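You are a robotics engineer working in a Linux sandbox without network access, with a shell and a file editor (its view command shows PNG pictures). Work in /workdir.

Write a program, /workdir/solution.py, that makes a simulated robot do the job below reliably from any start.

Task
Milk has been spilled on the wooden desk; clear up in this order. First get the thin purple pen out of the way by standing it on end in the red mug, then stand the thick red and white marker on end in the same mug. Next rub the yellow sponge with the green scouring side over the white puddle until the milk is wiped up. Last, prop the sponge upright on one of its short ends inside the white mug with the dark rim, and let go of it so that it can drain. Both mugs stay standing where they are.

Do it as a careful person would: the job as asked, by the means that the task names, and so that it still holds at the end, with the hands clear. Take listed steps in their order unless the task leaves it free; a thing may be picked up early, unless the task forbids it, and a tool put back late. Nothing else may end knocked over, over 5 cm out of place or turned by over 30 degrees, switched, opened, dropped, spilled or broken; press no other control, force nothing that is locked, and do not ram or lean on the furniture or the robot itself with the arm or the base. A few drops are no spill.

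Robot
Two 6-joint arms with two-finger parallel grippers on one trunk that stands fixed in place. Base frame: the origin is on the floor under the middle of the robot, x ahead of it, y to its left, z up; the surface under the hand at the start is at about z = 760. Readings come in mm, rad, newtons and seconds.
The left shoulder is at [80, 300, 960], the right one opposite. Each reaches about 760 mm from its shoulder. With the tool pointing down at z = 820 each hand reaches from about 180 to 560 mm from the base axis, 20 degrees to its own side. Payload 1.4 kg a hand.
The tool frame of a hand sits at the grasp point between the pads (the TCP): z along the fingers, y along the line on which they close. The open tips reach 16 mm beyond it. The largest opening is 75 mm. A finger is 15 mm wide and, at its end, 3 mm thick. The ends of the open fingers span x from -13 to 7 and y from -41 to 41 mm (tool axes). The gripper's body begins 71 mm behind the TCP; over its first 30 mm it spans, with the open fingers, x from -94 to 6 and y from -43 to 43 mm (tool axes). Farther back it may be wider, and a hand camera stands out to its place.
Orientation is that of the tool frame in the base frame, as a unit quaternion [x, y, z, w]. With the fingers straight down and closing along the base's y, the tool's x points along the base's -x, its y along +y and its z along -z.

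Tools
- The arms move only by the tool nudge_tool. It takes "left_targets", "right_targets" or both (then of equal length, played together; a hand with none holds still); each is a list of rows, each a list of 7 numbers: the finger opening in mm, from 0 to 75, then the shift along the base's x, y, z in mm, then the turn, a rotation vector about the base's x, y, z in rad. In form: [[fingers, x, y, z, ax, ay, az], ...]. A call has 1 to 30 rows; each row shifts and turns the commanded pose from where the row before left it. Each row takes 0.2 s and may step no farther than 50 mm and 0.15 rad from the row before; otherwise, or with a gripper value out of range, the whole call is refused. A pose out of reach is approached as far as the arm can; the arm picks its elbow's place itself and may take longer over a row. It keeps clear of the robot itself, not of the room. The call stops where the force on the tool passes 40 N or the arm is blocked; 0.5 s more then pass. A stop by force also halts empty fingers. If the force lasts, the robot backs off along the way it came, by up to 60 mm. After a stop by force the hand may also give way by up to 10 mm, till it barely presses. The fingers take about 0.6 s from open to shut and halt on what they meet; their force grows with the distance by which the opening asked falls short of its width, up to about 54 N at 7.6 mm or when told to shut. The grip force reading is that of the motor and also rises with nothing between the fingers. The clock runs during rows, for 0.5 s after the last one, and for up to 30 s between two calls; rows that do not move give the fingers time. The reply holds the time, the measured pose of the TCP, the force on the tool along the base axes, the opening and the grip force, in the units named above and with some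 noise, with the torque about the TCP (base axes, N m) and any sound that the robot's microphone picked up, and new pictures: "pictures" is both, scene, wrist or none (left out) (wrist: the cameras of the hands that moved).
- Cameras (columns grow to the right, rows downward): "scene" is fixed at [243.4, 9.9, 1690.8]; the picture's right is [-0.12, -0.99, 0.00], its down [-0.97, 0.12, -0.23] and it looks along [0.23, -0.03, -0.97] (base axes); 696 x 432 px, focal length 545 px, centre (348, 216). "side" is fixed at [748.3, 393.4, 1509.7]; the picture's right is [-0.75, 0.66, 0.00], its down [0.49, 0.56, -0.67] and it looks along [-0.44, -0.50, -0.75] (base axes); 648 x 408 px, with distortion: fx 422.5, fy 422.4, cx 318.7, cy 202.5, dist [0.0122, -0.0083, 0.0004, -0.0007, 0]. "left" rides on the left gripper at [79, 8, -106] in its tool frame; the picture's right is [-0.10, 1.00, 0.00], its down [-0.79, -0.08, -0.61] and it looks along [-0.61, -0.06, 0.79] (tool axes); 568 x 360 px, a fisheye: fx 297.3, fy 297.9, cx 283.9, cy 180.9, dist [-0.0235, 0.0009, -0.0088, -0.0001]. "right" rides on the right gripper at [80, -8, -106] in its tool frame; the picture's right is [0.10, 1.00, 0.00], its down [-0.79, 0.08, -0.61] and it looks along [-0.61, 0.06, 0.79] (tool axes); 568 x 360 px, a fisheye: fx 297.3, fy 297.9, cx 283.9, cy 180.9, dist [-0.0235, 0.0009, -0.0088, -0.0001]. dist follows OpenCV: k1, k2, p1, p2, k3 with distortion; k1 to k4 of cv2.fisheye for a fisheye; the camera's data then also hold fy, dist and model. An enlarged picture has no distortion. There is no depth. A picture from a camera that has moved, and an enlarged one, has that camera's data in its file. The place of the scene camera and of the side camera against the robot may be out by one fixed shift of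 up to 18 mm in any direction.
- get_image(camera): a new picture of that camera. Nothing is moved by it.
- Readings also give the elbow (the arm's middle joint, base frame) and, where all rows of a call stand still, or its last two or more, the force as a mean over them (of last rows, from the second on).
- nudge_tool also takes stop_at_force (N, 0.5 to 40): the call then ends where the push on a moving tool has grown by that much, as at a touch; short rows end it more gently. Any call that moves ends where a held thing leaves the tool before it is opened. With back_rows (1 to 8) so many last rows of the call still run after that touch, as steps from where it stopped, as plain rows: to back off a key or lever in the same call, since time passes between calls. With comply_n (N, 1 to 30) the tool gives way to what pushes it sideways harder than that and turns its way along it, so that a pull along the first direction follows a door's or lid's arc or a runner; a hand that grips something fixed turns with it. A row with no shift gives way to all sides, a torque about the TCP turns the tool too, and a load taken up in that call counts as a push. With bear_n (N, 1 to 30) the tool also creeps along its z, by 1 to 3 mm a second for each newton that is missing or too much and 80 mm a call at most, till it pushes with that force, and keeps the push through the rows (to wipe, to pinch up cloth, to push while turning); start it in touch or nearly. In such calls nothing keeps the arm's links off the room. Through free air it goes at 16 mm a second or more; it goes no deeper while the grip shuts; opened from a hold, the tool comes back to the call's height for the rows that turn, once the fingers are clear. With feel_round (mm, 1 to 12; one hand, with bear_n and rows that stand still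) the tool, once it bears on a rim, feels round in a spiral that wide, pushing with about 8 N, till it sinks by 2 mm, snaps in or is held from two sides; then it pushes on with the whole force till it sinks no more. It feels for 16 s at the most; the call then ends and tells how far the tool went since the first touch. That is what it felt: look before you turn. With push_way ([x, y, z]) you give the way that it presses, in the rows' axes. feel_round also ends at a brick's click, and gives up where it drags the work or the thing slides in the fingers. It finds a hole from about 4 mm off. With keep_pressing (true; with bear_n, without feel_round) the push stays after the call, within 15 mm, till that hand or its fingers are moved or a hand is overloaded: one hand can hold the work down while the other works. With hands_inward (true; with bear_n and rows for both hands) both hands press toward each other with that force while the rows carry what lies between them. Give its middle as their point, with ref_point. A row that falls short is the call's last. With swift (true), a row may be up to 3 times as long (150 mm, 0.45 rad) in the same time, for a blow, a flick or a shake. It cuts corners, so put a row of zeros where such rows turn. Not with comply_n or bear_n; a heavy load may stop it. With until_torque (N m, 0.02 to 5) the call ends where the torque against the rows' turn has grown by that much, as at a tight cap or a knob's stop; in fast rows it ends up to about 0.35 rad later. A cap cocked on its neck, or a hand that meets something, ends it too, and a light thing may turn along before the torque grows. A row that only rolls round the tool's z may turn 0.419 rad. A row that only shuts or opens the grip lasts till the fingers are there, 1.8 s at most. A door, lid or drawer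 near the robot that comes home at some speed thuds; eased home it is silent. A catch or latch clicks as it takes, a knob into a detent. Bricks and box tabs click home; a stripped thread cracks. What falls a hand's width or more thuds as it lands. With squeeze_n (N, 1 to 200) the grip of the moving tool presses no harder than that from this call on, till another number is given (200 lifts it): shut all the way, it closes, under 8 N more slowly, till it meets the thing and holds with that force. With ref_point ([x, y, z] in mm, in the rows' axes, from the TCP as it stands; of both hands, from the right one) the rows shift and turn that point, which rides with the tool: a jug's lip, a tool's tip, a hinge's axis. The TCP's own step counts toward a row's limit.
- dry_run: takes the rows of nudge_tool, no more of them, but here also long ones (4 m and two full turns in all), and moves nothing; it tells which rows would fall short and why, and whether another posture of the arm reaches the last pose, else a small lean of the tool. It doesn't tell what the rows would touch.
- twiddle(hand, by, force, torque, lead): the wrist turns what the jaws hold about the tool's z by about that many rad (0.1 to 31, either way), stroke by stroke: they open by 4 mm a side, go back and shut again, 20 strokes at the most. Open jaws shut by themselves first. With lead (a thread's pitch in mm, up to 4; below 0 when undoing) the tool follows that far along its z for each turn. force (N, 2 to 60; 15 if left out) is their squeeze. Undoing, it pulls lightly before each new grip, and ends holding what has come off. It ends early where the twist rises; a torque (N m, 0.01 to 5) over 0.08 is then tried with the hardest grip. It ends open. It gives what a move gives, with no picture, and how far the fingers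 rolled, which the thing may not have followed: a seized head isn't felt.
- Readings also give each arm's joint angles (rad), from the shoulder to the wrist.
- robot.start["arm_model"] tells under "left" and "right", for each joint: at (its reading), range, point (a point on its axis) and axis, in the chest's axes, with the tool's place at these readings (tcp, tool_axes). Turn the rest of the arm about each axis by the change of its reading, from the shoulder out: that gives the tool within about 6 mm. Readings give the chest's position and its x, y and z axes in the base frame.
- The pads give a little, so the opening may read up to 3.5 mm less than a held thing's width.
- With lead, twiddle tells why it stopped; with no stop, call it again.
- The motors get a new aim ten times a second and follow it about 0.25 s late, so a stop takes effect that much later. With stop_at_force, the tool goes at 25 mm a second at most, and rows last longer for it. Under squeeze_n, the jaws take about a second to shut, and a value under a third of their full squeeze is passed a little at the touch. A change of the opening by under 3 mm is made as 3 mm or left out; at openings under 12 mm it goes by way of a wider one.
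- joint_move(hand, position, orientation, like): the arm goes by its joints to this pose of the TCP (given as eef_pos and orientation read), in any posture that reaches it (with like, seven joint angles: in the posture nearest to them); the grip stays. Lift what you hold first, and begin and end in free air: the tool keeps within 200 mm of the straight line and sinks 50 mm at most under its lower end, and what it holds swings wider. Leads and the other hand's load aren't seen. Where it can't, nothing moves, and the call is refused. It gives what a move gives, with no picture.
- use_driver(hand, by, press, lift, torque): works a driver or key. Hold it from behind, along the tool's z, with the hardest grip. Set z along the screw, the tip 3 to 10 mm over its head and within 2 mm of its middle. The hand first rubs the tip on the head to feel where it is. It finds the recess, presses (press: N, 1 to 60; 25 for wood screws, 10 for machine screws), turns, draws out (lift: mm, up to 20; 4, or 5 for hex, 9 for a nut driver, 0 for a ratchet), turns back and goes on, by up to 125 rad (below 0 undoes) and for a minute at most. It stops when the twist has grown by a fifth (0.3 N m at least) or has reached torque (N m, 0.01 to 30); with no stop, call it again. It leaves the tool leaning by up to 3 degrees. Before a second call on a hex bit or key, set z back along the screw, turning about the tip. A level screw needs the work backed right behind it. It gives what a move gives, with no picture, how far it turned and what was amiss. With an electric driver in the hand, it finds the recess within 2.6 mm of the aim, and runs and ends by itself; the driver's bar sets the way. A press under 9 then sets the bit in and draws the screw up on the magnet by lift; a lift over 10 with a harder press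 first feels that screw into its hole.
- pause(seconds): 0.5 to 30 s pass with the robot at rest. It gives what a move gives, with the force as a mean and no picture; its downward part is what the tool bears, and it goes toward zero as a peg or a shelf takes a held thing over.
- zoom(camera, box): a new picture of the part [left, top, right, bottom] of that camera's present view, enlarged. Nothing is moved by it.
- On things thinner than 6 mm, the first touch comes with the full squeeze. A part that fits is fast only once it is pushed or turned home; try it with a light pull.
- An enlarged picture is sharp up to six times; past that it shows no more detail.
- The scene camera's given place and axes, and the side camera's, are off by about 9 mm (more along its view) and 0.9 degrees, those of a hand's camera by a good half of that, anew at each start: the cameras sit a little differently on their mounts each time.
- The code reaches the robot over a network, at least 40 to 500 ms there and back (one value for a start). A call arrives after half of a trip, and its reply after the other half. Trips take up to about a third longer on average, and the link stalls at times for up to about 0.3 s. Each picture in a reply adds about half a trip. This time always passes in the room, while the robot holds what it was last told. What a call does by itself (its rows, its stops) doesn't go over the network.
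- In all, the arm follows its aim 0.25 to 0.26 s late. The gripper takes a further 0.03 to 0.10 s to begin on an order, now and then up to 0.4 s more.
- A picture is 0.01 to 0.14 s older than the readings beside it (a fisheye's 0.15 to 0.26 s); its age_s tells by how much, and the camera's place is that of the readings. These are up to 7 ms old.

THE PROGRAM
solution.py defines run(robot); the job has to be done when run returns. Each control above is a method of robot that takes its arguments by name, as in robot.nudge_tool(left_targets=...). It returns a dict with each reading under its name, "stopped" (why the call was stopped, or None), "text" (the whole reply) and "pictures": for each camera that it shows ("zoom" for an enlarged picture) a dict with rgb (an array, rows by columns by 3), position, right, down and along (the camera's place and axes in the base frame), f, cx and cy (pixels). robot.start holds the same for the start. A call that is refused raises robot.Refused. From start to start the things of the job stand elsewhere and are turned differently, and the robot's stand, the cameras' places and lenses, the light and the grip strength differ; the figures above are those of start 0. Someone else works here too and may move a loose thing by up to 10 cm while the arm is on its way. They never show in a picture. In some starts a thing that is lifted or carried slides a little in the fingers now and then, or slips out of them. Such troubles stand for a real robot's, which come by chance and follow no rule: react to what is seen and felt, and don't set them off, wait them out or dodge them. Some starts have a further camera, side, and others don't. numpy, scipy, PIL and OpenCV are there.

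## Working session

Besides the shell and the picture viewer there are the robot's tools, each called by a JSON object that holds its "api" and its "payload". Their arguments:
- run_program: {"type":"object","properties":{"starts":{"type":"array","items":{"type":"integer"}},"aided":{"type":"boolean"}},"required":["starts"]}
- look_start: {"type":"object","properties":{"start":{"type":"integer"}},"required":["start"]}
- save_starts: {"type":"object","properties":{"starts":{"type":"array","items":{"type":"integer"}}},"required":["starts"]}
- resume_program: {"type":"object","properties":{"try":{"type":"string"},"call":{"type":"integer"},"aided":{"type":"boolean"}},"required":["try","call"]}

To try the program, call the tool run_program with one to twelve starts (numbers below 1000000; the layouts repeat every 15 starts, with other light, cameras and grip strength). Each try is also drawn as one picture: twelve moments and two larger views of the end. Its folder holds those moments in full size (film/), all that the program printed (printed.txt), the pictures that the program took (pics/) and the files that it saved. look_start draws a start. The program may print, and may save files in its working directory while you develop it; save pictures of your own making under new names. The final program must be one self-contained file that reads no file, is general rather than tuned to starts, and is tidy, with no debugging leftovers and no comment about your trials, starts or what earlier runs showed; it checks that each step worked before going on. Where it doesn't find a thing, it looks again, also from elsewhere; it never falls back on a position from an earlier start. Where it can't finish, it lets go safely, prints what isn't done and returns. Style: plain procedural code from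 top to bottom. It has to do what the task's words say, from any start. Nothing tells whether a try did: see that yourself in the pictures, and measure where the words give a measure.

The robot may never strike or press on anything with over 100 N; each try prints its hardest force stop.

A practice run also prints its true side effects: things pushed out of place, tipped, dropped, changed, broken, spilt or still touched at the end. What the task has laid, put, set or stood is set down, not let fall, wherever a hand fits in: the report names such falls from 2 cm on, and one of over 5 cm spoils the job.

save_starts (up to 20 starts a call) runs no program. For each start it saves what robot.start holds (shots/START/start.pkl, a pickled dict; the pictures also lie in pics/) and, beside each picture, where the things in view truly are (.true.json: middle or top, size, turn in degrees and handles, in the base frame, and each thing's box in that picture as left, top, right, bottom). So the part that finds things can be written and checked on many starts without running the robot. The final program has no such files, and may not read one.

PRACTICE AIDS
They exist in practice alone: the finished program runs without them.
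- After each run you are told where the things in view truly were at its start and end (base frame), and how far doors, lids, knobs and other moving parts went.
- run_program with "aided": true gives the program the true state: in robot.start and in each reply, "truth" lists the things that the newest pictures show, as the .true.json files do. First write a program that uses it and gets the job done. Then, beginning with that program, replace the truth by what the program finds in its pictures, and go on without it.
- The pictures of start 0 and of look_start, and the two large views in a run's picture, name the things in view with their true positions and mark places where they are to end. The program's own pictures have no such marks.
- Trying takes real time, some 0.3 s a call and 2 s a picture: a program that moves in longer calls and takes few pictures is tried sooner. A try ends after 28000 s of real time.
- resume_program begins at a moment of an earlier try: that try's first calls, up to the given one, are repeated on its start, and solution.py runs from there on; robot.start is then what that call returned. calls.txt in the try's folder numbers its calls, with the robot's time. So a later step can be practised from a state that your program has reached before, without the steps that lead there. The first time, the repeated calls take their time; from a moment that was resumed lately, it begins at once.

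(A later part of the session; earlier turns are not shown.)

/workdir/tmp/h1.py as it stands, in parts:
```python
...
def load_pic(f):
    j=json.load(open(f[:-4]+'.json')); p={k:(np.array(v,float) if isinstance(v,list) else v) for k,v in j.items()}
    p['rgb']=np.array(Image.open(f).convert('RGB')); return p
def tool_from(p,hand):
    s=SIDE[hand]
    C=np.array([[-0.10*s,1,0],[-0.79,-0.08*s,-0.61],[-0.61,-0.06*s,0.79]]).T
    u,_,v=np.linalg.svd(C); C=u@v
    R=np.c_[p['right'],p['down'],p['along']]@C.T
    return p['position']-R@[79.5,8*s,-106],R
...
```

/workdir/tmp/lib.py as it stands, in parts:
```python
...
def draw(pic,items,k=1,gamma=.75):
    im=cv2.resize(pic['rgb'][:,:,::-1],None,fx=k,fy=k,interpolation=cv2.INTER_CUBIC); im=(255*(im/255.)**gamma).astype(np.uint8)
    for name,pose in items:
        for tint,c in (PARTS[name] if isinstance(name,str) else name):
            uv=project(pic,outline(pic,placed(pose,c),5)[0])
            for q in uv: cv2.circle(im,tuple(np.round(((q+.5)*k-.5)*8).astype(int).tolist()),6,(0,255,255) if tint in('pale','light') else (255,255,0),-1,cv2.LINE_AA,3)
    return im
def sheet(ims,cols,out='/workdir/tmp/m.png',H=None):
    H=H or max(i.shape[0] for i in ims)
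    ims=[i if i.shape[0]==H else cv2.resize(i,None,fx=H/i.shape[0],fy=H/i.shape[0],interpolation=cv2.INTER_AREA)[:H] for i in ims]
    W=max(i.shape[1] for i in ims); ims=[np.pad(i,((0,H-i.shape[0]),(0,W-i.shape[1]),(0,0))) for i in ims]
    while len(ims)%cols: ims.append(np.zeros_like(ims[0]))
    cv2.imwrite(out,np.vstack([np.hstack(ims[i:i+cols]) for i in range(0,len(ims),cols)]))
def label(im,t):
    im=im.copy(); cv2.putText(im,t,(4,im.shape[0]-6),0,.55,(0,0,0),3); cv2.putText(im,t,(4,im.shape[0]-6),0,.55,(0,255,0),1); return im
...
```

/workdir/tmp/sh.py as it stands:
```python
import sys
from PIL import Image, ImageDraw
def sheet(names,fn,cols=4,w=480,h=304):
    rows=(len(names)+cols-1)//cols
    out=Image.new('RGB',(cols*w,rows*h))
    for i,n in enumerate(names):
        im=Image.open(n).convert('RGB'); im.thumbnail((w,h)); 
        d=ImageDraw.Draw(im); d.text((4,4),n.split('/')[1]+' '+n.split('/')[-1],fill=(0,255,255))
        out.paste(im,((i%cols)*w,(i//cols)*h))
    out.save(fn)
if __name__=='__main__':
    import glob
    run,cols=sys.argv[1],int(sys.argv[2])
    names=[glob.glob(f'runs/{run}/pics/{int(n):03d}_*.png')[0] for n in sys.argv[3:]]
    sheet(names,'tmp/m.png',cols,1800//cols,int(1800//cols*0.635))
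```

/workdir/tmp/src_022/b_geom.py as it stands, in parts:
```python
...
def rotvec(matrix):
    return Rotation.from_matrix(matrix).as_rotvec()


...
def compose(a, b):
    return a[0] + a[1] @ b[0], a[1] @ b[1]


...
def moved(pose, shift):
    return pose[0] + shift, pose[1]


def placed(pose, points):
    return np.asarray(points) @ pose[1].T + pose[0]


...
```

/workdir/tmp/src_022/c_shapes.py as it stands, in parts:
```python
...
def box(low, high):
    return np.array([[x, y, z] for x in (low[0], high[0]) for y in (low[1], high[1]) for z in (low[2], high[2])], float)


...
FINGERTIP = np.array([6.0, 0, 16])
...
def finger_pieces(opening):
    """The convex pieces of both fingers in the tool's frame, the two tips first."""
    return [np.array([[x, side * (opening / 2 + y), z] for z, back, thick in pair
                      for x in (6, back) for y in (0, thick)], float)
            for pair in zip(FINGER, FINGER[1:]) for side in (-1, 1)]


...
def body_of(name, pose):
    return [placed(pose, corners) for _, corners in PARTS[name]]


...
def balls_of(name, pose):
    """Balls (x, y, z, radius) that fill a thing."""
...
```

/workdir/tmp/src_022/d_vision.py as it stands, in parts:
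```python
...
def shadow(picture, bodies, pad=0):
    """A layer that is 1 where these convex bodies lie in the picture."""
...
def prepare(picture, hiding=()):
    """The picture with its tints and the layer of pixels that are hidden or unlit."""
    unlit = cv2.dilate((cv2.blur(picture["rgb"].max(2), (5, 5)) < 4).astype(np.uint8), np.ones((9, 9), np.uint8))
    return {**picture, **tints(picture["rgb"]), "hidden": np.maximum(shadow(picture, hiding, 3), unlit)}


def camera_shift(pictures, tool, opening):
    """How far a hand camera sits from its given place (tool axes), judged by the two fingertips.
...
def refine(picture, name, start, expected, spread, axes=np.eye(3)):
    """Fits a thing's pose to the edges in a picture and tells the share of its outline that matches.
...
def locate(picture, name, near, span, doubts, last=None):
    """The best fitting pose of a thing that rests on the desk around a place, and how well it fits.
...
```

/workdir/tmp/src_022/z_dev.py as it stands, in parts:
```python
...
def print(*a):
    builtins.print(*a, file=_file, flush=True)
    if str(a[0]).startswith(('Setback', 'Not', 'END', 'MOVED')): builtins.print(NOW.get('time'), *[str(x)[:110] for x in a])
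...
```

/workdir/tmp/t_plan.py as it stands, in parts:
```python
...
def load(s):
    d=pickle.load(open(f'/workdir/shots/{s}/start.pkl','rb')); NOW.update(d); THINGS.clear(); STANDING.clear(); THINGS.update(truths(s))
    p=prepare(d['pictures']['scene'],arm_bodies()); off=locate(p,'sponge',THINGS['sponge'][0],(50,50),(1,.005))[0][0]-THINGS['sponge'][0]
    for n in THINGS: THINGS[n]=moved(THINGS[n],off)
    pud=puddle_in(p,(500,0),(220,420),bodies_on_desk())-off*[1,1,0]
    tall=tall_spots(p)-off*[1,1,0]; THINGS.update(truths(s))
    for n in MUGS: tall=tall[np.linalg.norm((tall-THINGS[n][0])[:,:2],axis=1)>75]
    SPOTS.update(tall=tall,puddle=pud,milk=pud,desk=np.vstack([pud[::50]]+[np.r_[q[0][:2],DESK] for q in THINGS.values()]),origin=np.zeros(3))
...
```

View /workdir/runs/023_start114/film.png

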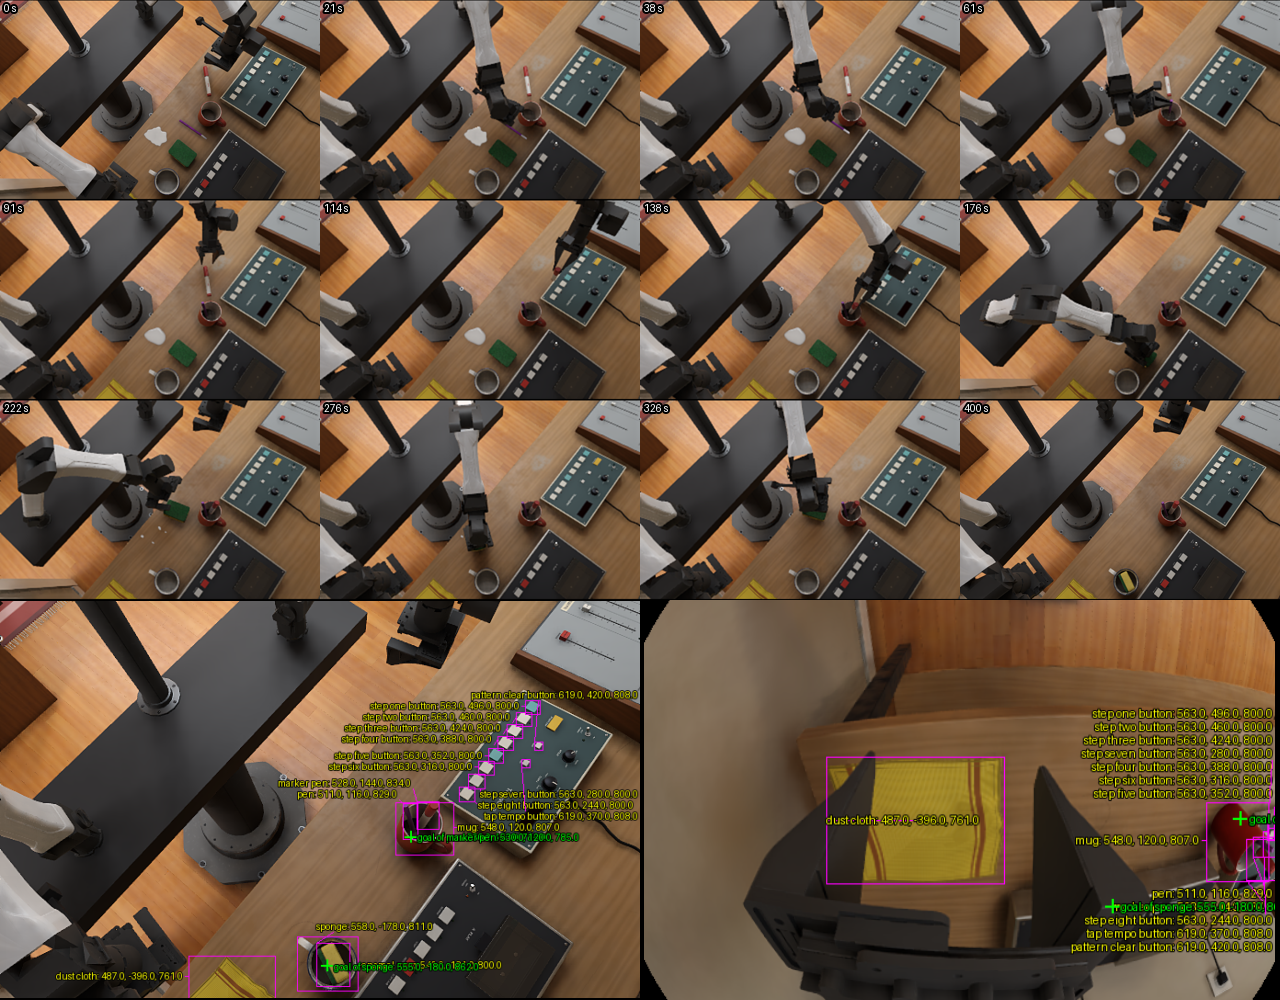

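View /workdir/runs/023_start324/film.png

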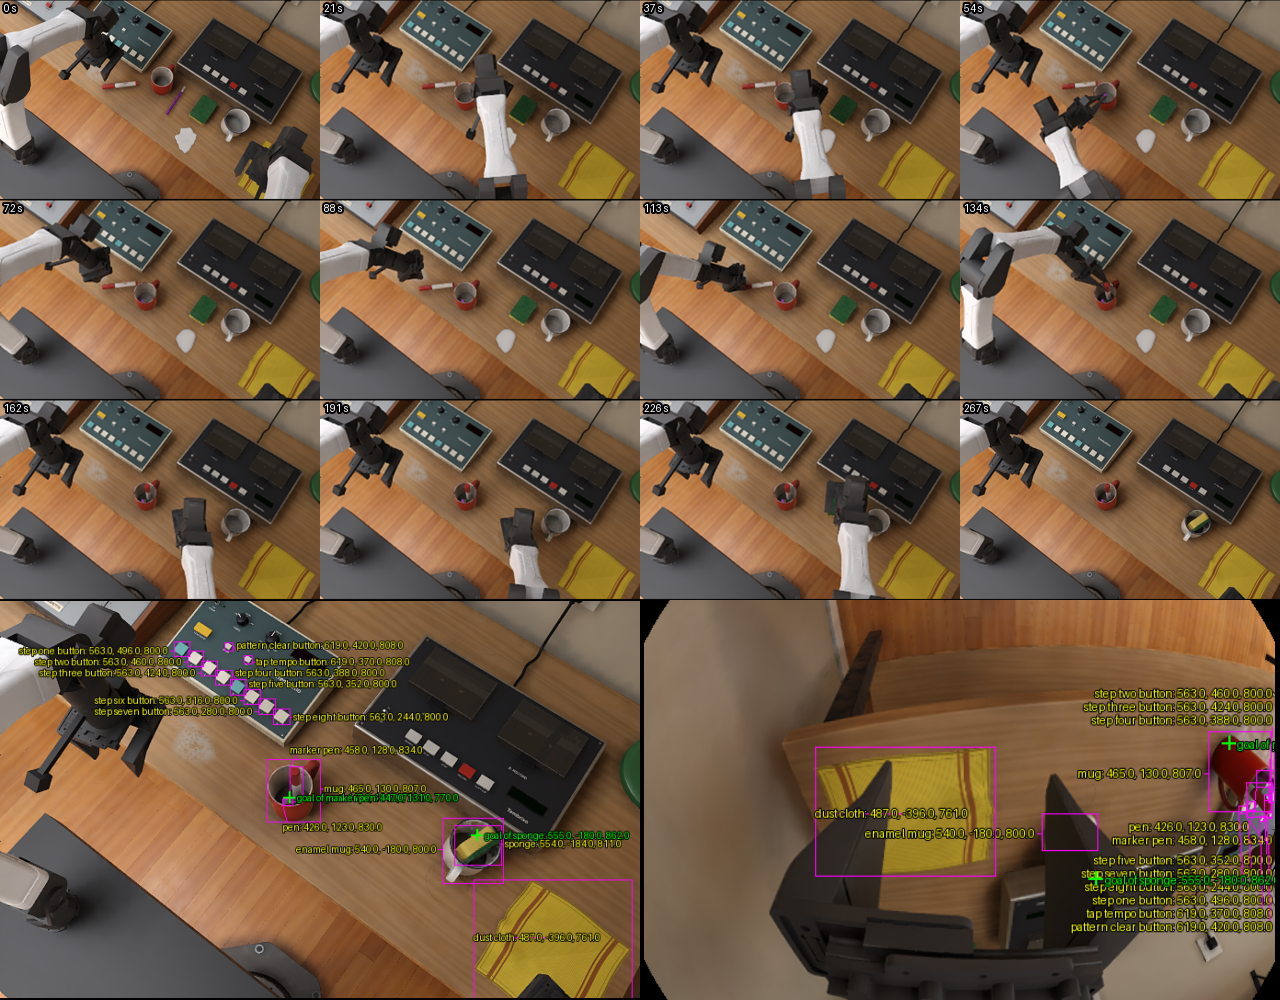

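```bash
cd /workdir; python3 tmp/sh.py 023_start324 4 142 144 164 186 203 204 230 234 236 239 244 246 249 252 253
```

```text
(no output)
```

View /workdir/tmp/m.png

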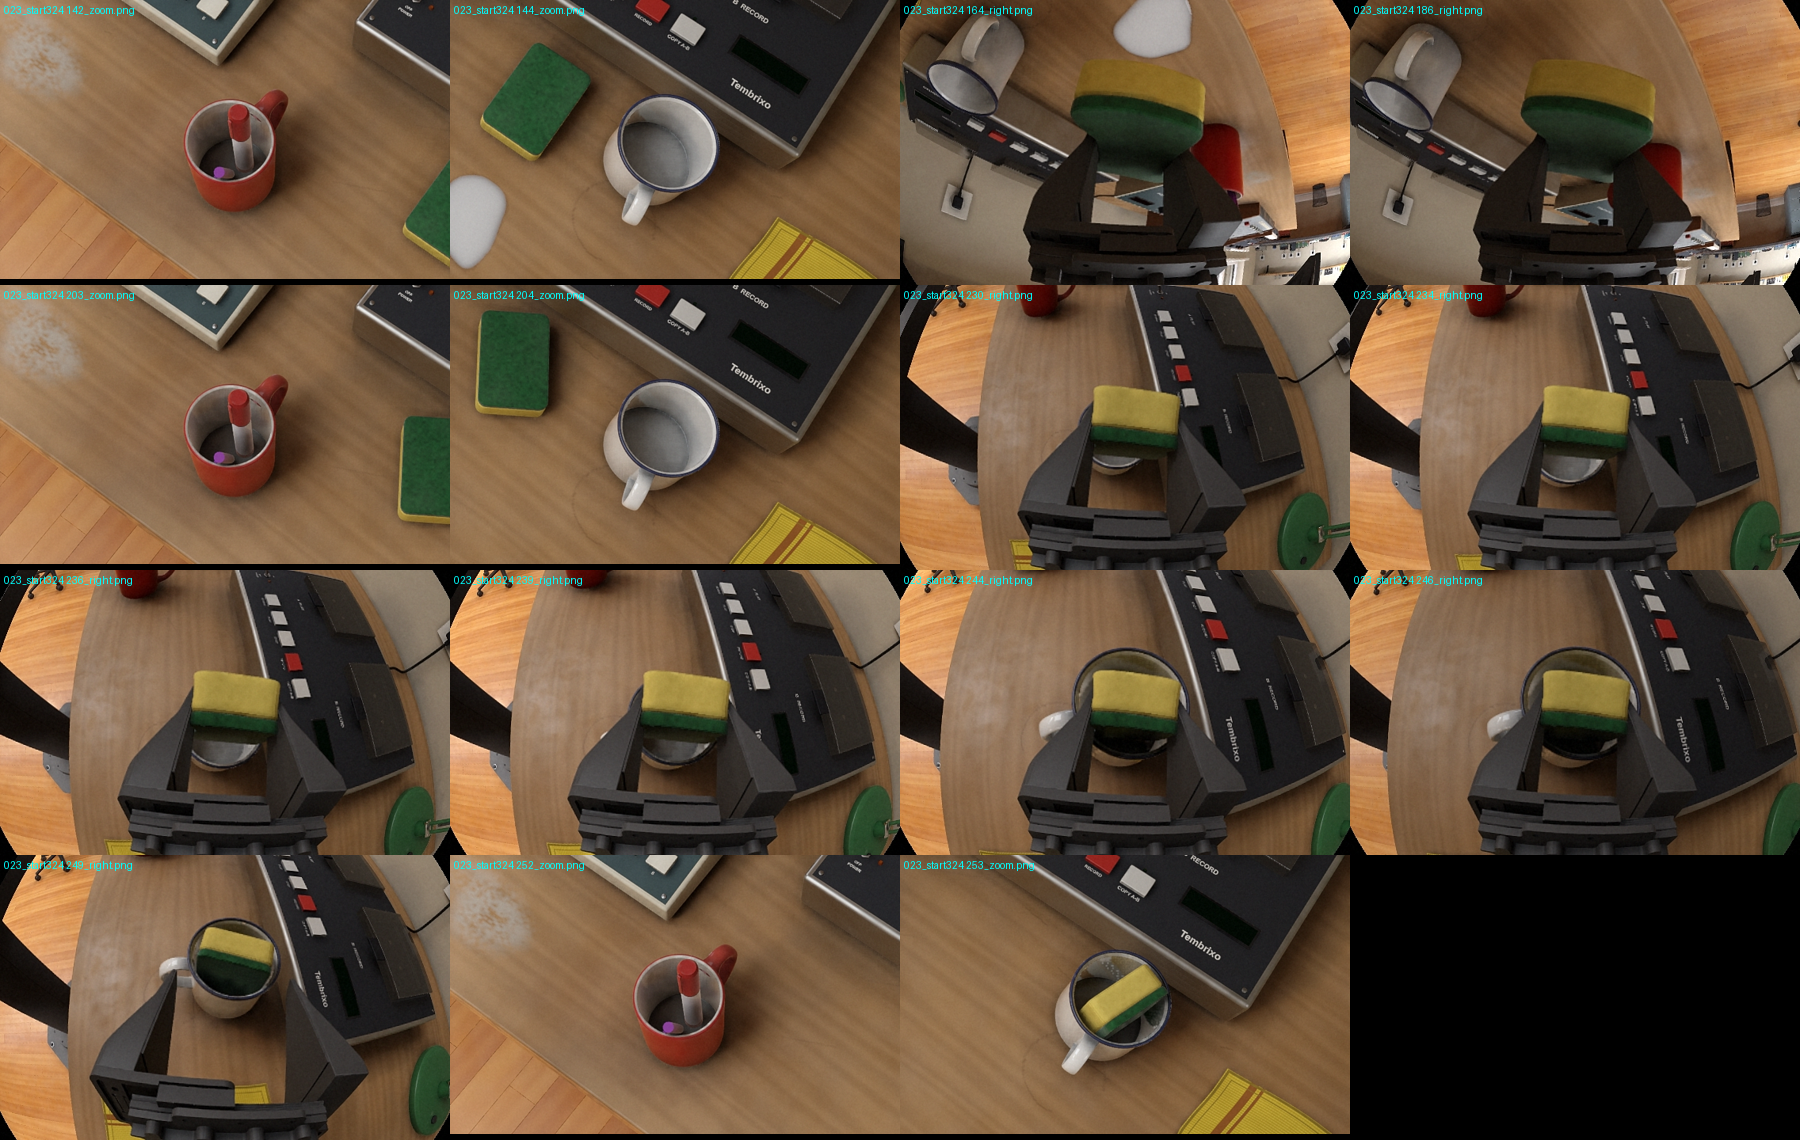

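```bash
cd /workdir; cat > tmp/h2.py <<'E'
import sys; sys.path.insert(0,'tmp')
from lib import *
from h1 import load_pic, tool_from
cases=[]
for f in sorted(glob.glob('runs/0[12]*/log.pkl')):
    if int(f[5:8])<14: continue
    try: LOG,MOVES=pickle.load(open(f,'rb'))
    except Exception as e: print(f,e); continue
    rel=[m for m in MOVES if m[4].endswith('let_go/set_fingers') and m[5].get(m[0],[None])[0]=='sponge']
    k=-1; last=None
    for i,e in enumerate(LOG):
        if e['where'].endswith('let_go/hand_picture'):
            if not LOG[i-1]['where'].endswith('let_go/hand_picture'):
                if last!='sponge': continue
                k+=1
            elif last!='sponge': continue
            if k>=len(rel): continue
            m=rel[k]; hand=m[0]; left=compose(m[3],m[5][hand][1]); now=e['now']
            t=np.array(now[hand+'_eef_pos'],float),e['level'][hand]@Rotation.from_quat(now[hand+'_orientation']).as_matrix()
            cases.append((f.split('/')[1]+f' {i} '+('mug' if 'stand_in' in e['where'] else 'desk'),e['picture'],e['hiding'],t,left))
        if e['held']: last=list(e['held'].values())[0][0]
pickle.dump(cases,open('tmp/rel.pkl','wb')); print(len(cases))
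E
python3 tmp/h2.py
cat > tmp/h3.py <<'E'
import sys; sys.path.insert(0,'tmp')
from lib import *
from h1 import load_pic, tool_from
def extra():
    run='runs/023_start219/pics/'
    p0,p1=load_pic(run+'000_right.png'),load_pic(run+'004_right.png')
    sh=camera_shift([p0,p1],tool_from(p1,'right'),75)
    def get(f):
        p=load_pic(f); t=tool_from(p,'right'); p['position']=p['position']+t[1]@sh
        return p,[placed(t,x) for x in finger_pieces(75)+[box((-94, -43, -80), (6, 43, -64))]],t
    p,h,t=get(sorted(glob.glob('runs/026_start219/pics/*right.png'))[0] if 0 else 'runs/025_start219/pics/187_right.png')
    left=locate(prepare(p,h),'sponge',np.array([422,53,776.]),(30,30),(8,.1))[0]; print('left',left[0])
    fs=[run+'184_right.png']+[f'runs/025_start219/pics/{n}_right.png' for n in (199,203)]+[f for f in sorted(glob.glob('runs/026_start219/pics/*right.png')) if '/000' not in f][1::3]
    return [(f[5:8]+f[-14:],*get(f),left) for f in fs]
cases=pickle.load(open('tmp/rel.pkl','rb'))+extra()
ims=[]; rows=[]
for name,p,hiding,t,left in cases:
    if p['rgb'].ndim<3 or p['rgb'].shape[1]==1: p={**p,'rgb':cv2.imdecode(p['rgb'],1)}
    p=prepare(p,hiding)
    pose,q=refine(p,'sponge',left,left,[8,8,8,.15,.15,.15]); d=np.linalg.norm(pose[0]-left[0])
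    zones=[shadow(p,[placed(t,box((-6,s*37.5-7,4),(10,s*37.5+7,22)))]) for s in (-1,1)]
    share=max((z*(p['foam']>.5)).sum()/z.sum() for z in zones)
    exp=shadow(p,body_of('sponge',left)); area=(p['foam']>.5)*shadow(p,body_of('sponge',left),40)
    tilt=np.degrees(np.linalg.norm(rotvec(pose[1]@left[1].T)))
    rows.append((name,q,d,tilt,share,area.sum()/exp.sum()))
    if share>0.02 or name[:2]=='02' and 'right' in name:
        print(f'{name:28s} q {q:.2f} d {d:4.1f} tilt {tilt:4.1f} share {share:.2f} area {area.sum()/exp.sum():.2f}')
        im=draw(p,[('sponge',pose)]); 
        for z in zones: cv2.drawContours(im,cv2.findContours(z.astype(np.uint8),cv2.RETR_EXTERNAL,cv2.CHAIN_APPROX_NONE)[0],-1,(0,0,255))
        ims.append(label(im[20:280,150:430],name))
for kind in ('desk','mug'):
    R=np.array([r[1:] for r in rows if r[0].endswith(kind)]); print(kind,len(R)); print(np.percentile(R,[0,5,25,50,75,95,100],axis=0).round(2).tolist())
sheet(ims[:42],7)
E
python3 tmp/h3.py
```

```text
110
left [421.6  57.  774.4]
014_start17 70 desk          q 0.30 d  7.3 tilt  3.7 share 0.55 area 0.96
014_start18 73 mug           q 0.72 d 16.8 tilt  8.4 share 0.07 area 1.36
014_start23 49 desk          q 0.57 d 15.6 tilt  8.3 share 0.25 area 0.99
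014_start25 49 desk          q 0.97 d 13.5 tilt  4.5 share 0.37 area 1.01
014_start29 63 desk          q 0.97 d 11.5 tilt  3.1 share 0.59 area 0.98
017_start32 60 desk          q 0.96 d  8.4 tilt  5.8 share 0.47 area 0.91
017_start33 76 mug           q 0.58 d 13.2 tilt  4.9 share 0.05 area 1.31
017_start35 71 mug           q 0.62 d 14.5 tilt 10.4 share 0.04 area 1.21
018_start37 102 mug          q 0.41 d  4.1 tilt  9.4 share 0.05 area 1.66
018_start46 65 desk          q 0.83 d 44.3 tilt 14.1 share 0.74 area 1.61
018_start46 66 desk          q 0.20 d 15.3 tilt 42.4 share 0.68 area 1.50
019_start40 51 desk          q 0.71 d 22.2 tilt 18.7 share 0.40 area 1.00
019_start44 88 mug           q 0.32 d  2.6 tilt 12.1 share 0.05 area 1.37
019_start47 49 desk          q 0.97 d  9.0 tilt  4.2 share 0.40 area 0.99
019_start48 76 mug           q 0.46 d 14.7 tilt  4.4 share 0.05 area 1.27
019_start59 51 desk          q 0.74 d  4.2 tilt 10.2 share 0.40 area 0.95
021_start52 80 mug           q 0.36 d  4.0 tilt  4.5 share 0.03 area 1.50
021_start55 58 desk          q 0.72 d 18.1 tilt 17.7 share 0.43 area 0.98
021_start63 82 mug           q 0.81 d 15.3 tilt  5.5 share 0.08 area 1.31
023/184_right.png            q 0.96 d 38.2 tilt 18.8 share 0.44 area 1.39
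025/199_right.png            q 0.96 d 17.0 tilt 26.9 share 0.43 area 1.12
025/203_right.png            q 0.96 d 30.3 tilt 43.1 share 0.58 area 1.10
026/186_right.png            q 0.95 d 29.6 tilt 33.2 share 0.45 area 1.18
026/193_right.png            q 0.97 d  5.8 tilt  2.6 share 0.00 area 0.98
026/199_right.png            q 0.97 d  7.2 tilt  3.8 share 0.00 area 0.98
026/206_right.png            q 0.97 d  8.3 tilt  4.9 share 0.00 area 0.97
026/212_right.png            q 0.96 d  8.3 tilt  4.8 share 0.00 area 0.97
desk 60
[[0.2, 1.52, 0.79, 0.0, 0.87], [0.7, 3.16, 1.08, 0.0, 0.95], [0.95, 6.17, 2.79, 0.0, 0.98], [0.96, 8.19, 4.47, 0.0, 1.01], [0.97, 9.7, 6.74, 0.0, 1.03], [0.97, 15.71, 14.28, 0.55, 1.06], [0.98, 44.33, 42.42, 0.74, 1.61]]
mug 50
[[0.32, 2.58, 1.71, 0.0, 0.64], [0.37, 4.01, 2.8, 0.0, 0.73], [0.73, 12.99, 5.47, 0.0, 0.75], [0.81, 14.64, 7.54, 0.0, 0.81], [0.86, 16.9, 9.94, 0.0, 1.31], [0.9, 20.78, 15.22, 0.05, 1.52], [0.92, 25.93, 18.21, 0.08, 1.66]]
```

View /workdir/tmp/m.png

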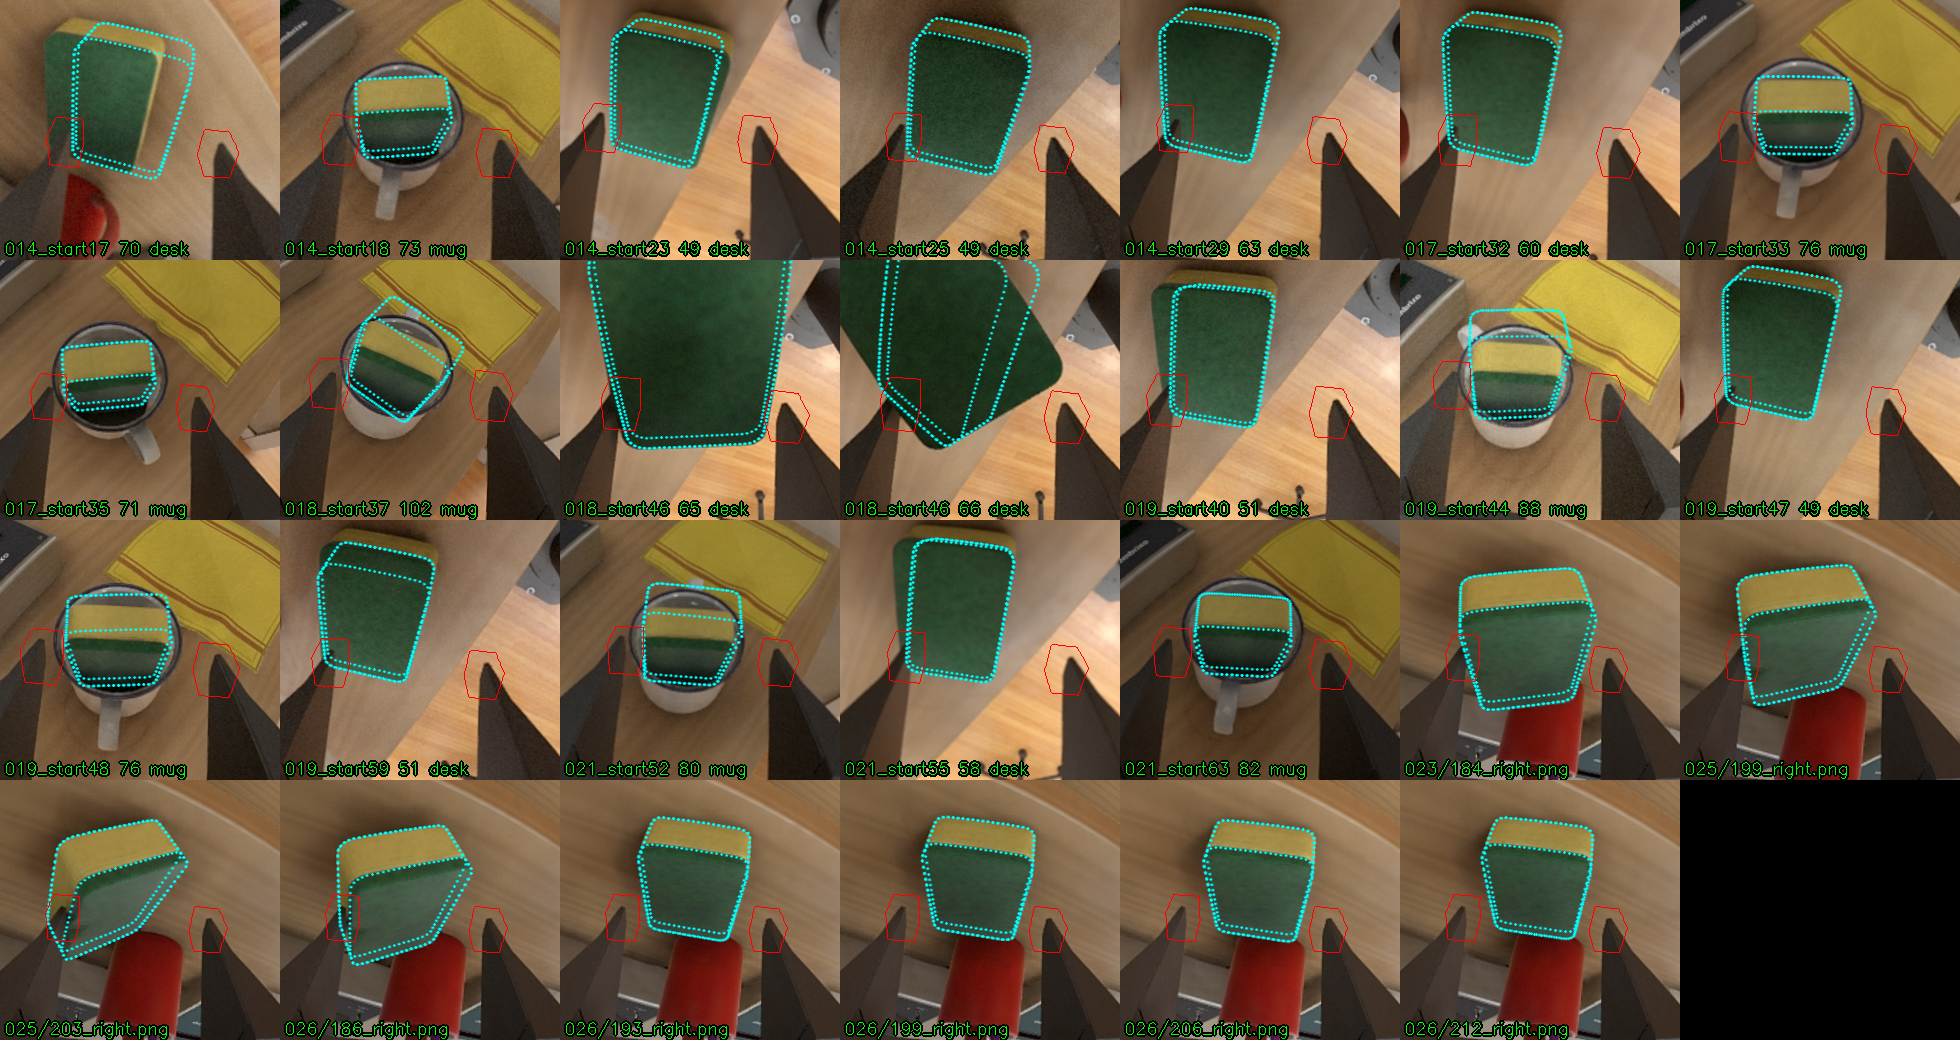

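```bash
cd /workdir; grep -n -B14 -A32 "hangs True" runs/018_start46/log.txt | cut -c1-260; grep -n -A22 "^def let_go" runs/018_start46/solution.py; grep -n -A10 "^def hangs_on" runs/018_start46/solution.py | head -12
```

```text
399-         truth [('pen', [508.0, 18.0, 830.0], 106), ('mug', [548.0, 20.0, 807.0], 0), ('marker pen', [533.0, 0.0, 833.0], 105), ('sponge', [404.0, -31.0, 782.0], None), ('enamel mug', [525.0, -308.0, 800.0], 0)]
400-157 t=202.1 r lay_down/touch_down/glide n=2 [397.1  -7.  779.9] lag [ 8.1  3.4 14.5] [ 0.9 -1.3 -0.1] F [3.2, 2.5, 5.0] o 42.8 5.4  
401-         truth [('pen', [508.0, 18.0, 830.0], 106), ('mug', [548.0, 20.0, 807.0], 0), ('marker pen', [533.0, 0.0, 833.0], 105), ('sponge', [404.0, -30.0, 780.0], None), ('enamel mug', [525.0, -308.0, 800.0], 0)]
402-158 t=203.2 r lay_down/touch_down/glide n=2 [397.9  -6.3 777.4] lag [ 8.9  4.1 18. ] [ 1.1 -1.6 -0.1] F [-0.4, -0.8, 5.5] o 42.8 4.8  
403-         truth [('pen', [508.0, 18.0, 830.0], 106), ('mug', [548.0, 20.0, 807.0], 0), ('marker pen', [533.0, 0.0, 833.0], 105), ('sponge', [405.0, -29.0, 779.0], None), ('enamel mug', [525.0, -308.0, 800.0], 0)]
404-159 t=204.3 r lay_down/touch_down/glide n=2 [397.8  -6.2 777.1] lag [ 8.8  4.2 23.7] [ 1.1 -1.6 -0.1] F [-1.4, -2.2, 7.8] o 42.8 5.3  
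405-         truth [('pen', [508.0, 18.0, 830.0], 106), ('mug', [548.0, 20.0, 807.0], 0), ('marker pen', [533.0, 0.0, 833.0], 105), ('sponge', [405.0, -29.0, 779.0], None), ('enamel mug', [525.0, -308.0, 800.0], 0)]
406-160 t=205.3 r lay_down/touch_down/glide n=2 [397.9  -6.3 777.4] lag [ 8.9  4.1 16.8] [ 1.1 -1.6 -0.1] F [-0.5, -1.4, 6.4] o 42.8 4.7  
407-         truth [('pen', [508.0, 18.0, 830.0], 106), ('mug', [548.0, 20.0, 807.0], 0), ('marker pen', [533.0, 0.0, 833.0], 105), ('sponge', [405.0, -29.0, 779.0], None), ('enamel mug', [525.0, -308.0, 800.0], 0)]
408-161 t=206.4 r lay_down/let_go/set_fingers n=1 [408.5  -2.2 780.4] lag [19.5  8.2 19.8] [ 1.9 -3.9 -0. ] F [0.5, 0.3, 6.1] o 74.4 0.0  
409-         truth [('pen', [508.0, 18.0, 830.0], 106), ('mug', [548.0, 20.0, 807.0], 0), ('marker pen', [533.0, 0.0, 833.0], 105), ('sponge', [412.0, -28.0, 776.0], None), ('enamel mug', [525.0, -308.0, 800.0], 0)]
410-162 t=208.3 r lay_down/let_go/glide n=6 [385.3 -23.2 831.5] lag [-2.  -2.6 -8.3] [-1.1  0.8 -0.2] F [0.5, -0.3, -2.1] o 74.7 0.1  
411-         truth [('pen', [508.0, 18.0, 830.0], 106), ('mug', [548.0, 20.0, 807.0], 0), ('marker pen', [533.0, 0.0, 833.0], 105), ('sponge', [404.0, -47.0, 814.0], None), ('enamel mug', [525.0, -308.0, 800.0], 0)]
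412-         truth [('pen', [508.0, 18.0, 830.0], 106), ('mug', [548.0, 20.0, 807.0], 0), ('marker pen', [533.0, 0.0, 833.0], 105), ('sponge', [401.0, -46.0, 814.0], None), ('enamel mug', [525.0, -308.0, 800.0], 0)]
413:      hangs True
414-164 t=210.4 r lay_down/let_go/glide n=6 [394.2  -9.8 778.3] lag [ 5.2  0.6 17.7] [ 0.4 -0.8 -0.2] F [-1.2, -1.8, 7.7] o 74.7 0.1  
415-         truth [('pen', [508.0, 18.0, 830.0], 106), ('mug', [548.0, 20.0, 807.0], 0), ('marker pen', [533.0, 0.0, 833.0], 105), ('sponge', [420.0, -41.0, 776.0], None), ('enamel mug', [525.0, -308.0, 800.0], 0)]
416-165 t=212.3 r lay_down/let_go n=6 [394.4  -9.7 778.1] lag [ 5.4  0.7 17.5] [-0.3 -0.6 -0.3] F [3.8, 1.1, 7.0] o 74.7 0.0  
417-         truth [('pen', [508.0, 18.0, 830.0], 106), ('mug', [548.0, 20.0, 807.0], 0), ('marker pen', [533.0, 0.0, 833.0], 105), ('sponge', [420.0, -41.0, 776.0], None), ('enamel mug', [525.0, -308.0, 800.0], 0)]
418-166 t=214.1 r lay_down/let_go/glide n=6 [386.5 -21.  831.3] lag [-0.8 -0.4 -8.5] [-1.2  0.5 -0. ] F [0.9, 0.6, -1.5] o 74.7 0.1  
419-         truth [('pen', [508.0, 18.0, 830.0], 106), ('mug', [548.0, 20.0, 807.0], 0), ('marker pen', [533.0, 0.0, 833.0], 105), ('sponge', [420.0, -44.0, 806.0], None), ('enamel mug', [525.0, -308.0, 800.0], 0)]
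420-         truth [('pen', [508.0, 18.0, 830.0], 106), ('mug', [548.0, 20.0, 807.0], 0), ('marker pen', [533.0, 0.0, 833.0], 105), ('sponge', [418.0, -44.0, 806.0], None), ('enamel mug', [525.0, -308.0, 800.0], 0)]
421-      hangs False
422-168 t=215.7 r survey/survey/park/rise/glide n=3 [387.5 -20.3 871.7] lag [ 0.2  0.3 -8.3] [-1.1  0.4 -0.1] F [0.3, 0.6, -2.5] o 74.7 0.0  
423-         truth [('pen', [508.0, 18.0, 830.0], 106), ('mug', [548.0, 20.0, 807.0], 0), ('marker pen', [533.0, 0.0, 833.0], 105), ('sponge', [422.0, -44.0, 847.0], None), ('enamel mug', [525.0, -308.0, 800.0], 0)]
424-169 t=219.6 r survey/survey/park/travel n=16 [ 294.5 -348.6  957.7] lag [ 4.5  1.4 -2.3] [0.3 0.  0.6] F [3.0, 0.0, 0.9] o 74.7 0.0  
425-         truth [('pen', [508.0, 18.0, 830.0], 106), ('mug', [548.0, 20.0, 807.0], 0), ('marker pen', [533.0, 0.0, 833.0], 105), ('sponge', [450.0, -121.0, 776.0], None), ('enamel mug', [525.0, -308.0, 800.0], 0)]
426-         truth [('pen', [508.0, 18.0, 830.0], 106), ('mug', [548.0, 20.0, 807.0], 0), ('marker pen', [533.0, 0.0, 833.0], 105), ('sponge', [450.0, -121.0, 776.0], None), ('enamel mug', [525.0, -308.0, 800.0], 0)]
427-      [67] locate pen q=0.33 [556.   22.7 764.4] x [0.41, -0.91, 0.0]
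428-      [67] locate marker q=0.51 [ 360.5 -338.2  769. ] x [-0.07, 1.0, -0.0]
429-      [67] locate sponge q=0.92 [ 484.1 -131.3  775.5] x [1.0, -0.07, 0.0]
430-      [67] locate red mug q=0.65 [566.8  13.6 855. ] x [1.0, -0.08, 0.0]
431-      [67] locate white mug q=0.75 [ 555.6 -338.7  840.1] x [1.0, -0.03, 0.0]
432-         truth [('pen', [508.0, 18.0, 830.0], 106), ('mug', [548.0, 20.0, 807.0], 0), ('marker pen', [533.0, 0.0, 833.0], 105), ('sponge', [450.0, -121.0, 776.0], None), ('enamel mug', [525.0, -308.0, 800.0], 0)]
433-      [68] locate red mug q=0.62 [565.6  13.1 855.5] x [1.0, -0.02, -0.0]
434-      handle red mug 0
435-      [68] standing pen q=1.00 [546.4   7.6 827.4] x [0.3, 0.08, -0.95]
436-      [68] standing marker q=1.00 [557.6  -1.6 831.4] x [-0.0, 0.22, -0.98]
437-         truth [('pen', [508.0, 18.0, 830.0], 106), ('mug', [548.0, 20.0, 807.0], 0), ('marker pen', [533.0, 0.0, 833.0], 105), ('sponge', [450.0, -121.0, 776.0], None), ('enamel mug', [525.0, -308.0, 800.0], 0)]
438-      [69] locate white mug q=0.46 [ 556.4 -339.6  840.6] x [0.96, -0.28, -0.0]
439-      handle white mug 72
440-SURVEY 219.6 lying ['sponge', 'red mug', 'white mug'] standing ['pen', 'marker'] puddle 4948 [ 450.8 -180.1  760. ]
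441-         truth [('pen', [508.0, 18.0, 830.0], 106), ('mug', [548.0, 20.0, 807.0], 0), ('marker pen', [533.0, 0.0, 833.0], 105), ('sponge', [450.0, -121.0, 776.0], None), ('enamel mug', [525.0, -308.0, 800.0], 0)]
442-      milk left 5069.25
443-PLAN sponge wipe 0.0 right [-3.8 28.6 17.2] (43.0, 12.0) cpu 0.3
444-174 t=225.8 r pick_up/travel n=9 [ 474.3 -137.8  897.5] lag [-3.1 -2.  -0.7] [-0.2  0.2 -0. ] F [-2.8, -1.7, 0.1] o 74.7 0.0  
445-         truth [('pen', [508.0, 18.0, 830.0], 106), ('mug', [548.0, 20.0, 807.0], 0), ('marker pen', [533.0, 0.0, 833.0], 105), ('sponge', [450.0, -121.0, 776.0], None), ('enamel mug', [525.0, -308.0, 800.0], 0)]
1270:def let_go(robot, hand):
1271-    """Opens the fingers and draws them away, from the sponge along their length, so that no tip catches in it."""
1272-    name, hold = HELD[hand]
1273-    set_fingers(robot, hand, OPEN[name])
1274-    del HELD[hand]
1275-    start, left = AIM[hand], compose(tool(hand), hold)
1276-    way = Z if name in RODS else -start[1][:, 2]
1277-    for shake in (0, 8, 14):
1278-        if shake:
1279-            glide(robot, hand, start, 18)
1280-            follow(robot, hand, [moved(start, shake * side * start[1][:, 1]) for side in (0, 1, -1, 1, -1, 0)])
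1281-        glide(robot, hand, moved(start, 10 * Z + 70 * way), 18)
1282-        picture = hand_picture(robot, hand)
1283-        if name in RODS or not hangs_on_finger(picture, hand, left):
1284-            break
1285-    return picture
1286-
1287-
1288-def lay_down(robot, hand):
1289-    """Lays the held thing on a free spot of the desk and takes the hand off it."""
1290-    travel(robot, hand, moved(best_rest(hand, *HELD[hand]), 85 * Z))
1291-    look_at_load(robot, hand)
1292-    steer(robot, hand, moved(best_rest(hand, *HELD[hand]), 8 * Z))
1183:def hangs_on_finger(picture, hand, left):
1184-    """Whether the sponge has gone from the pose in which it was left, and shows right at an open fingertip."""
1185-    pose, quality = refine(picture, "sponge", left, left, [8, 8, 8, 0.15, 0.15, 0.15])
1186-    if quality > 0.55 and np.linalg.norm(pose[0] - left[0]) < 25:
1187-        return False
1188-    inside = NOW[hand + "_opening"] / 2 - 3
1189-    points = [placed(tool(hand), [[x, side * inside, z] for x, z in ((2, 12), (-4, 6), (-10, 0))]) for side in (-1, 1)]
1190-    return sample(picture["foam"], project(picture, points)).mean(1).max() > 0.6
1191-
1192-
1193-# ---------------------------------------------------------------- the steps of the job
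--
```

```bash
cd /workdir; cat > tmp/h4.py <<'E'
exec(open('tmp/h3.py').read().split("ims=[]; rows=[]")[0])
import time
rows=[]; ims=[]
for name,p,hiding,t,left in cases:
    if p['rgb'].ndim<3 or p['rgb'].shape[1]==1: p={**p,'rgb':cv2.imdecode(p['rgb'],1)}
    p=prepare(p,hiding); t0=time.process_time()
    starts=[moved(left,t[1]@[0,aside,-back]) for back in (0,25,50) for aside in (-12,0,12)]
    pose,q=max((refine(p,'sponge',s,s,[8,8,8,.15,.15,.15]) for s in starts),key=lambda f:f[1])
    tips=placed(t,[FINGERTIP+s*37.5*Y for s in (-1,1)])
    dist=cKDTree(balls_of('sponge',pose)[:,:3]).query(tips)[0].min()-10
    zones=[shadow(p,[box(tip-7,tip+7)]) for tip in tips]
    share=max((z*p['foam']).sum()/z.sum() for z in zones)
    rows.append((name,q,dist,share,time.process_time()-t0))
    if share>0.05 or dist<28 or 'right' in name:
        print(f'{name:28s} q {q:.2f} dist {dist:5.1f} share {share:.2f}')
for kind in ('desk','mug'):
    R=np.array([r[1:] for r in rows if r[0].endswith(kind)]); print(kind,len(R)); print(np.percentile(R,[0,5,25,50,75,95,100],axis=0).round(2).tolist())
E
python3 tmp/h4.py
```

```text
left [421.6  57.  774.4]
014_start17 70 desk          q 0.97 dist  50.1 share 0.76
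014_start17 91 mug           q 0.84 dist  52.7 share 0.06
014_start18 73 mug           q 0.76 dist  57.4 share 0.28
014_start23 49 desk          q 0.97 dist  43.9 share 0.28
014_start25 49 desk          q 0.97 dist  43.7 share 0.44
014_start29 63 desk          q 0.97 dist  47.3 share 0.77
017_start27 91 mug           q 0.84 dist  62.4 share 0.05
017_start32 60 desk          q 0.96 dist  58.4 share 0.70
017_start33 76 mug           q 0.89 dist  54.7 share 0.24
017_start35 71 mug           q 0.85 dist  49.5 share 0.09
017_start37 76 mug           q 0.80 dist  67.8 share 0.12
018_start37 82 desk          q 0.97 dist  41.9 share 0.06
018_start37 102 mug          q 0.80 dist  73.9 share 0.06
018_start46 65 desk          q 0.97 dist   2.0 share 0.87
018_start46 66 desk          q 0.54 dist  12.4 share 0.90
019_start40 51 desk          q 0.97 dist  50.4 share 0.58
019_start43 71 mug           q 0.88 dist  48.3 share 0.06
019_start44 88 mug           q 0.80 dist  60.6 share 0.27
019_start47 49 desk          q 0.97 dist  53.5 share 0.63
019_start48 76 mug           q 0.91 dist  57.9 share 0.25
019_start59 51 desk          q 0.77 dist  51.6 share 0.64
021_start52 80 mug           q 0.82 dist  61.4 share 0.08
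021_start55 58 desk          q 0.97 dist  51.4 share 0.64
021_start63 82 mug           q 0.81 dist  58.4 share 0.29
023/184_right.png            q 0.96 dist   9.0 share 0.60
025/199_right.png            q 0.97 dist   8.1 share 0.53
025/203_right.png            q 0.96 dist   8.7 share 0.66
026/186_right.png            q 0.96 dist   8.7 share 0.50
026/193_right.png            q 0.97 dist  42.7 share 0.00
026/199_right.png            q 0.97 dist  41.8 share 0.00
026/206_right.png            q 0.97 dist  41.5 share 0.00
026/212_right.png            q 0.97 dist  43.0 share 0.00
desk 60
[[0.54, 1.98, 0.0, 0.09], [0.93, 35.29, 0.0, 0.09], [0.97, 41.91, 0.0, 0.09], [0.97, 44.48, 0.0, 0.09], [0.97, 46.99, 0.02, 0.1], [0.97, 54.18, 0.76, 0.11], [0.98, 63.21, 0.9, 0.11]]
mug 50
[[0.75, 45.39, 0.0, 0.08], [0.76, 48.83, 0.0, 0.08], [0.8, 53.71, 0.0, 0.09], [0.84, 56.87, 0.0, 0.09], [0.87, 59.08, 0.04, 0.09], [0.9, 66.96, 0.26, 0.09], [0.92, 73.85, 0.29, 0.1]]
```

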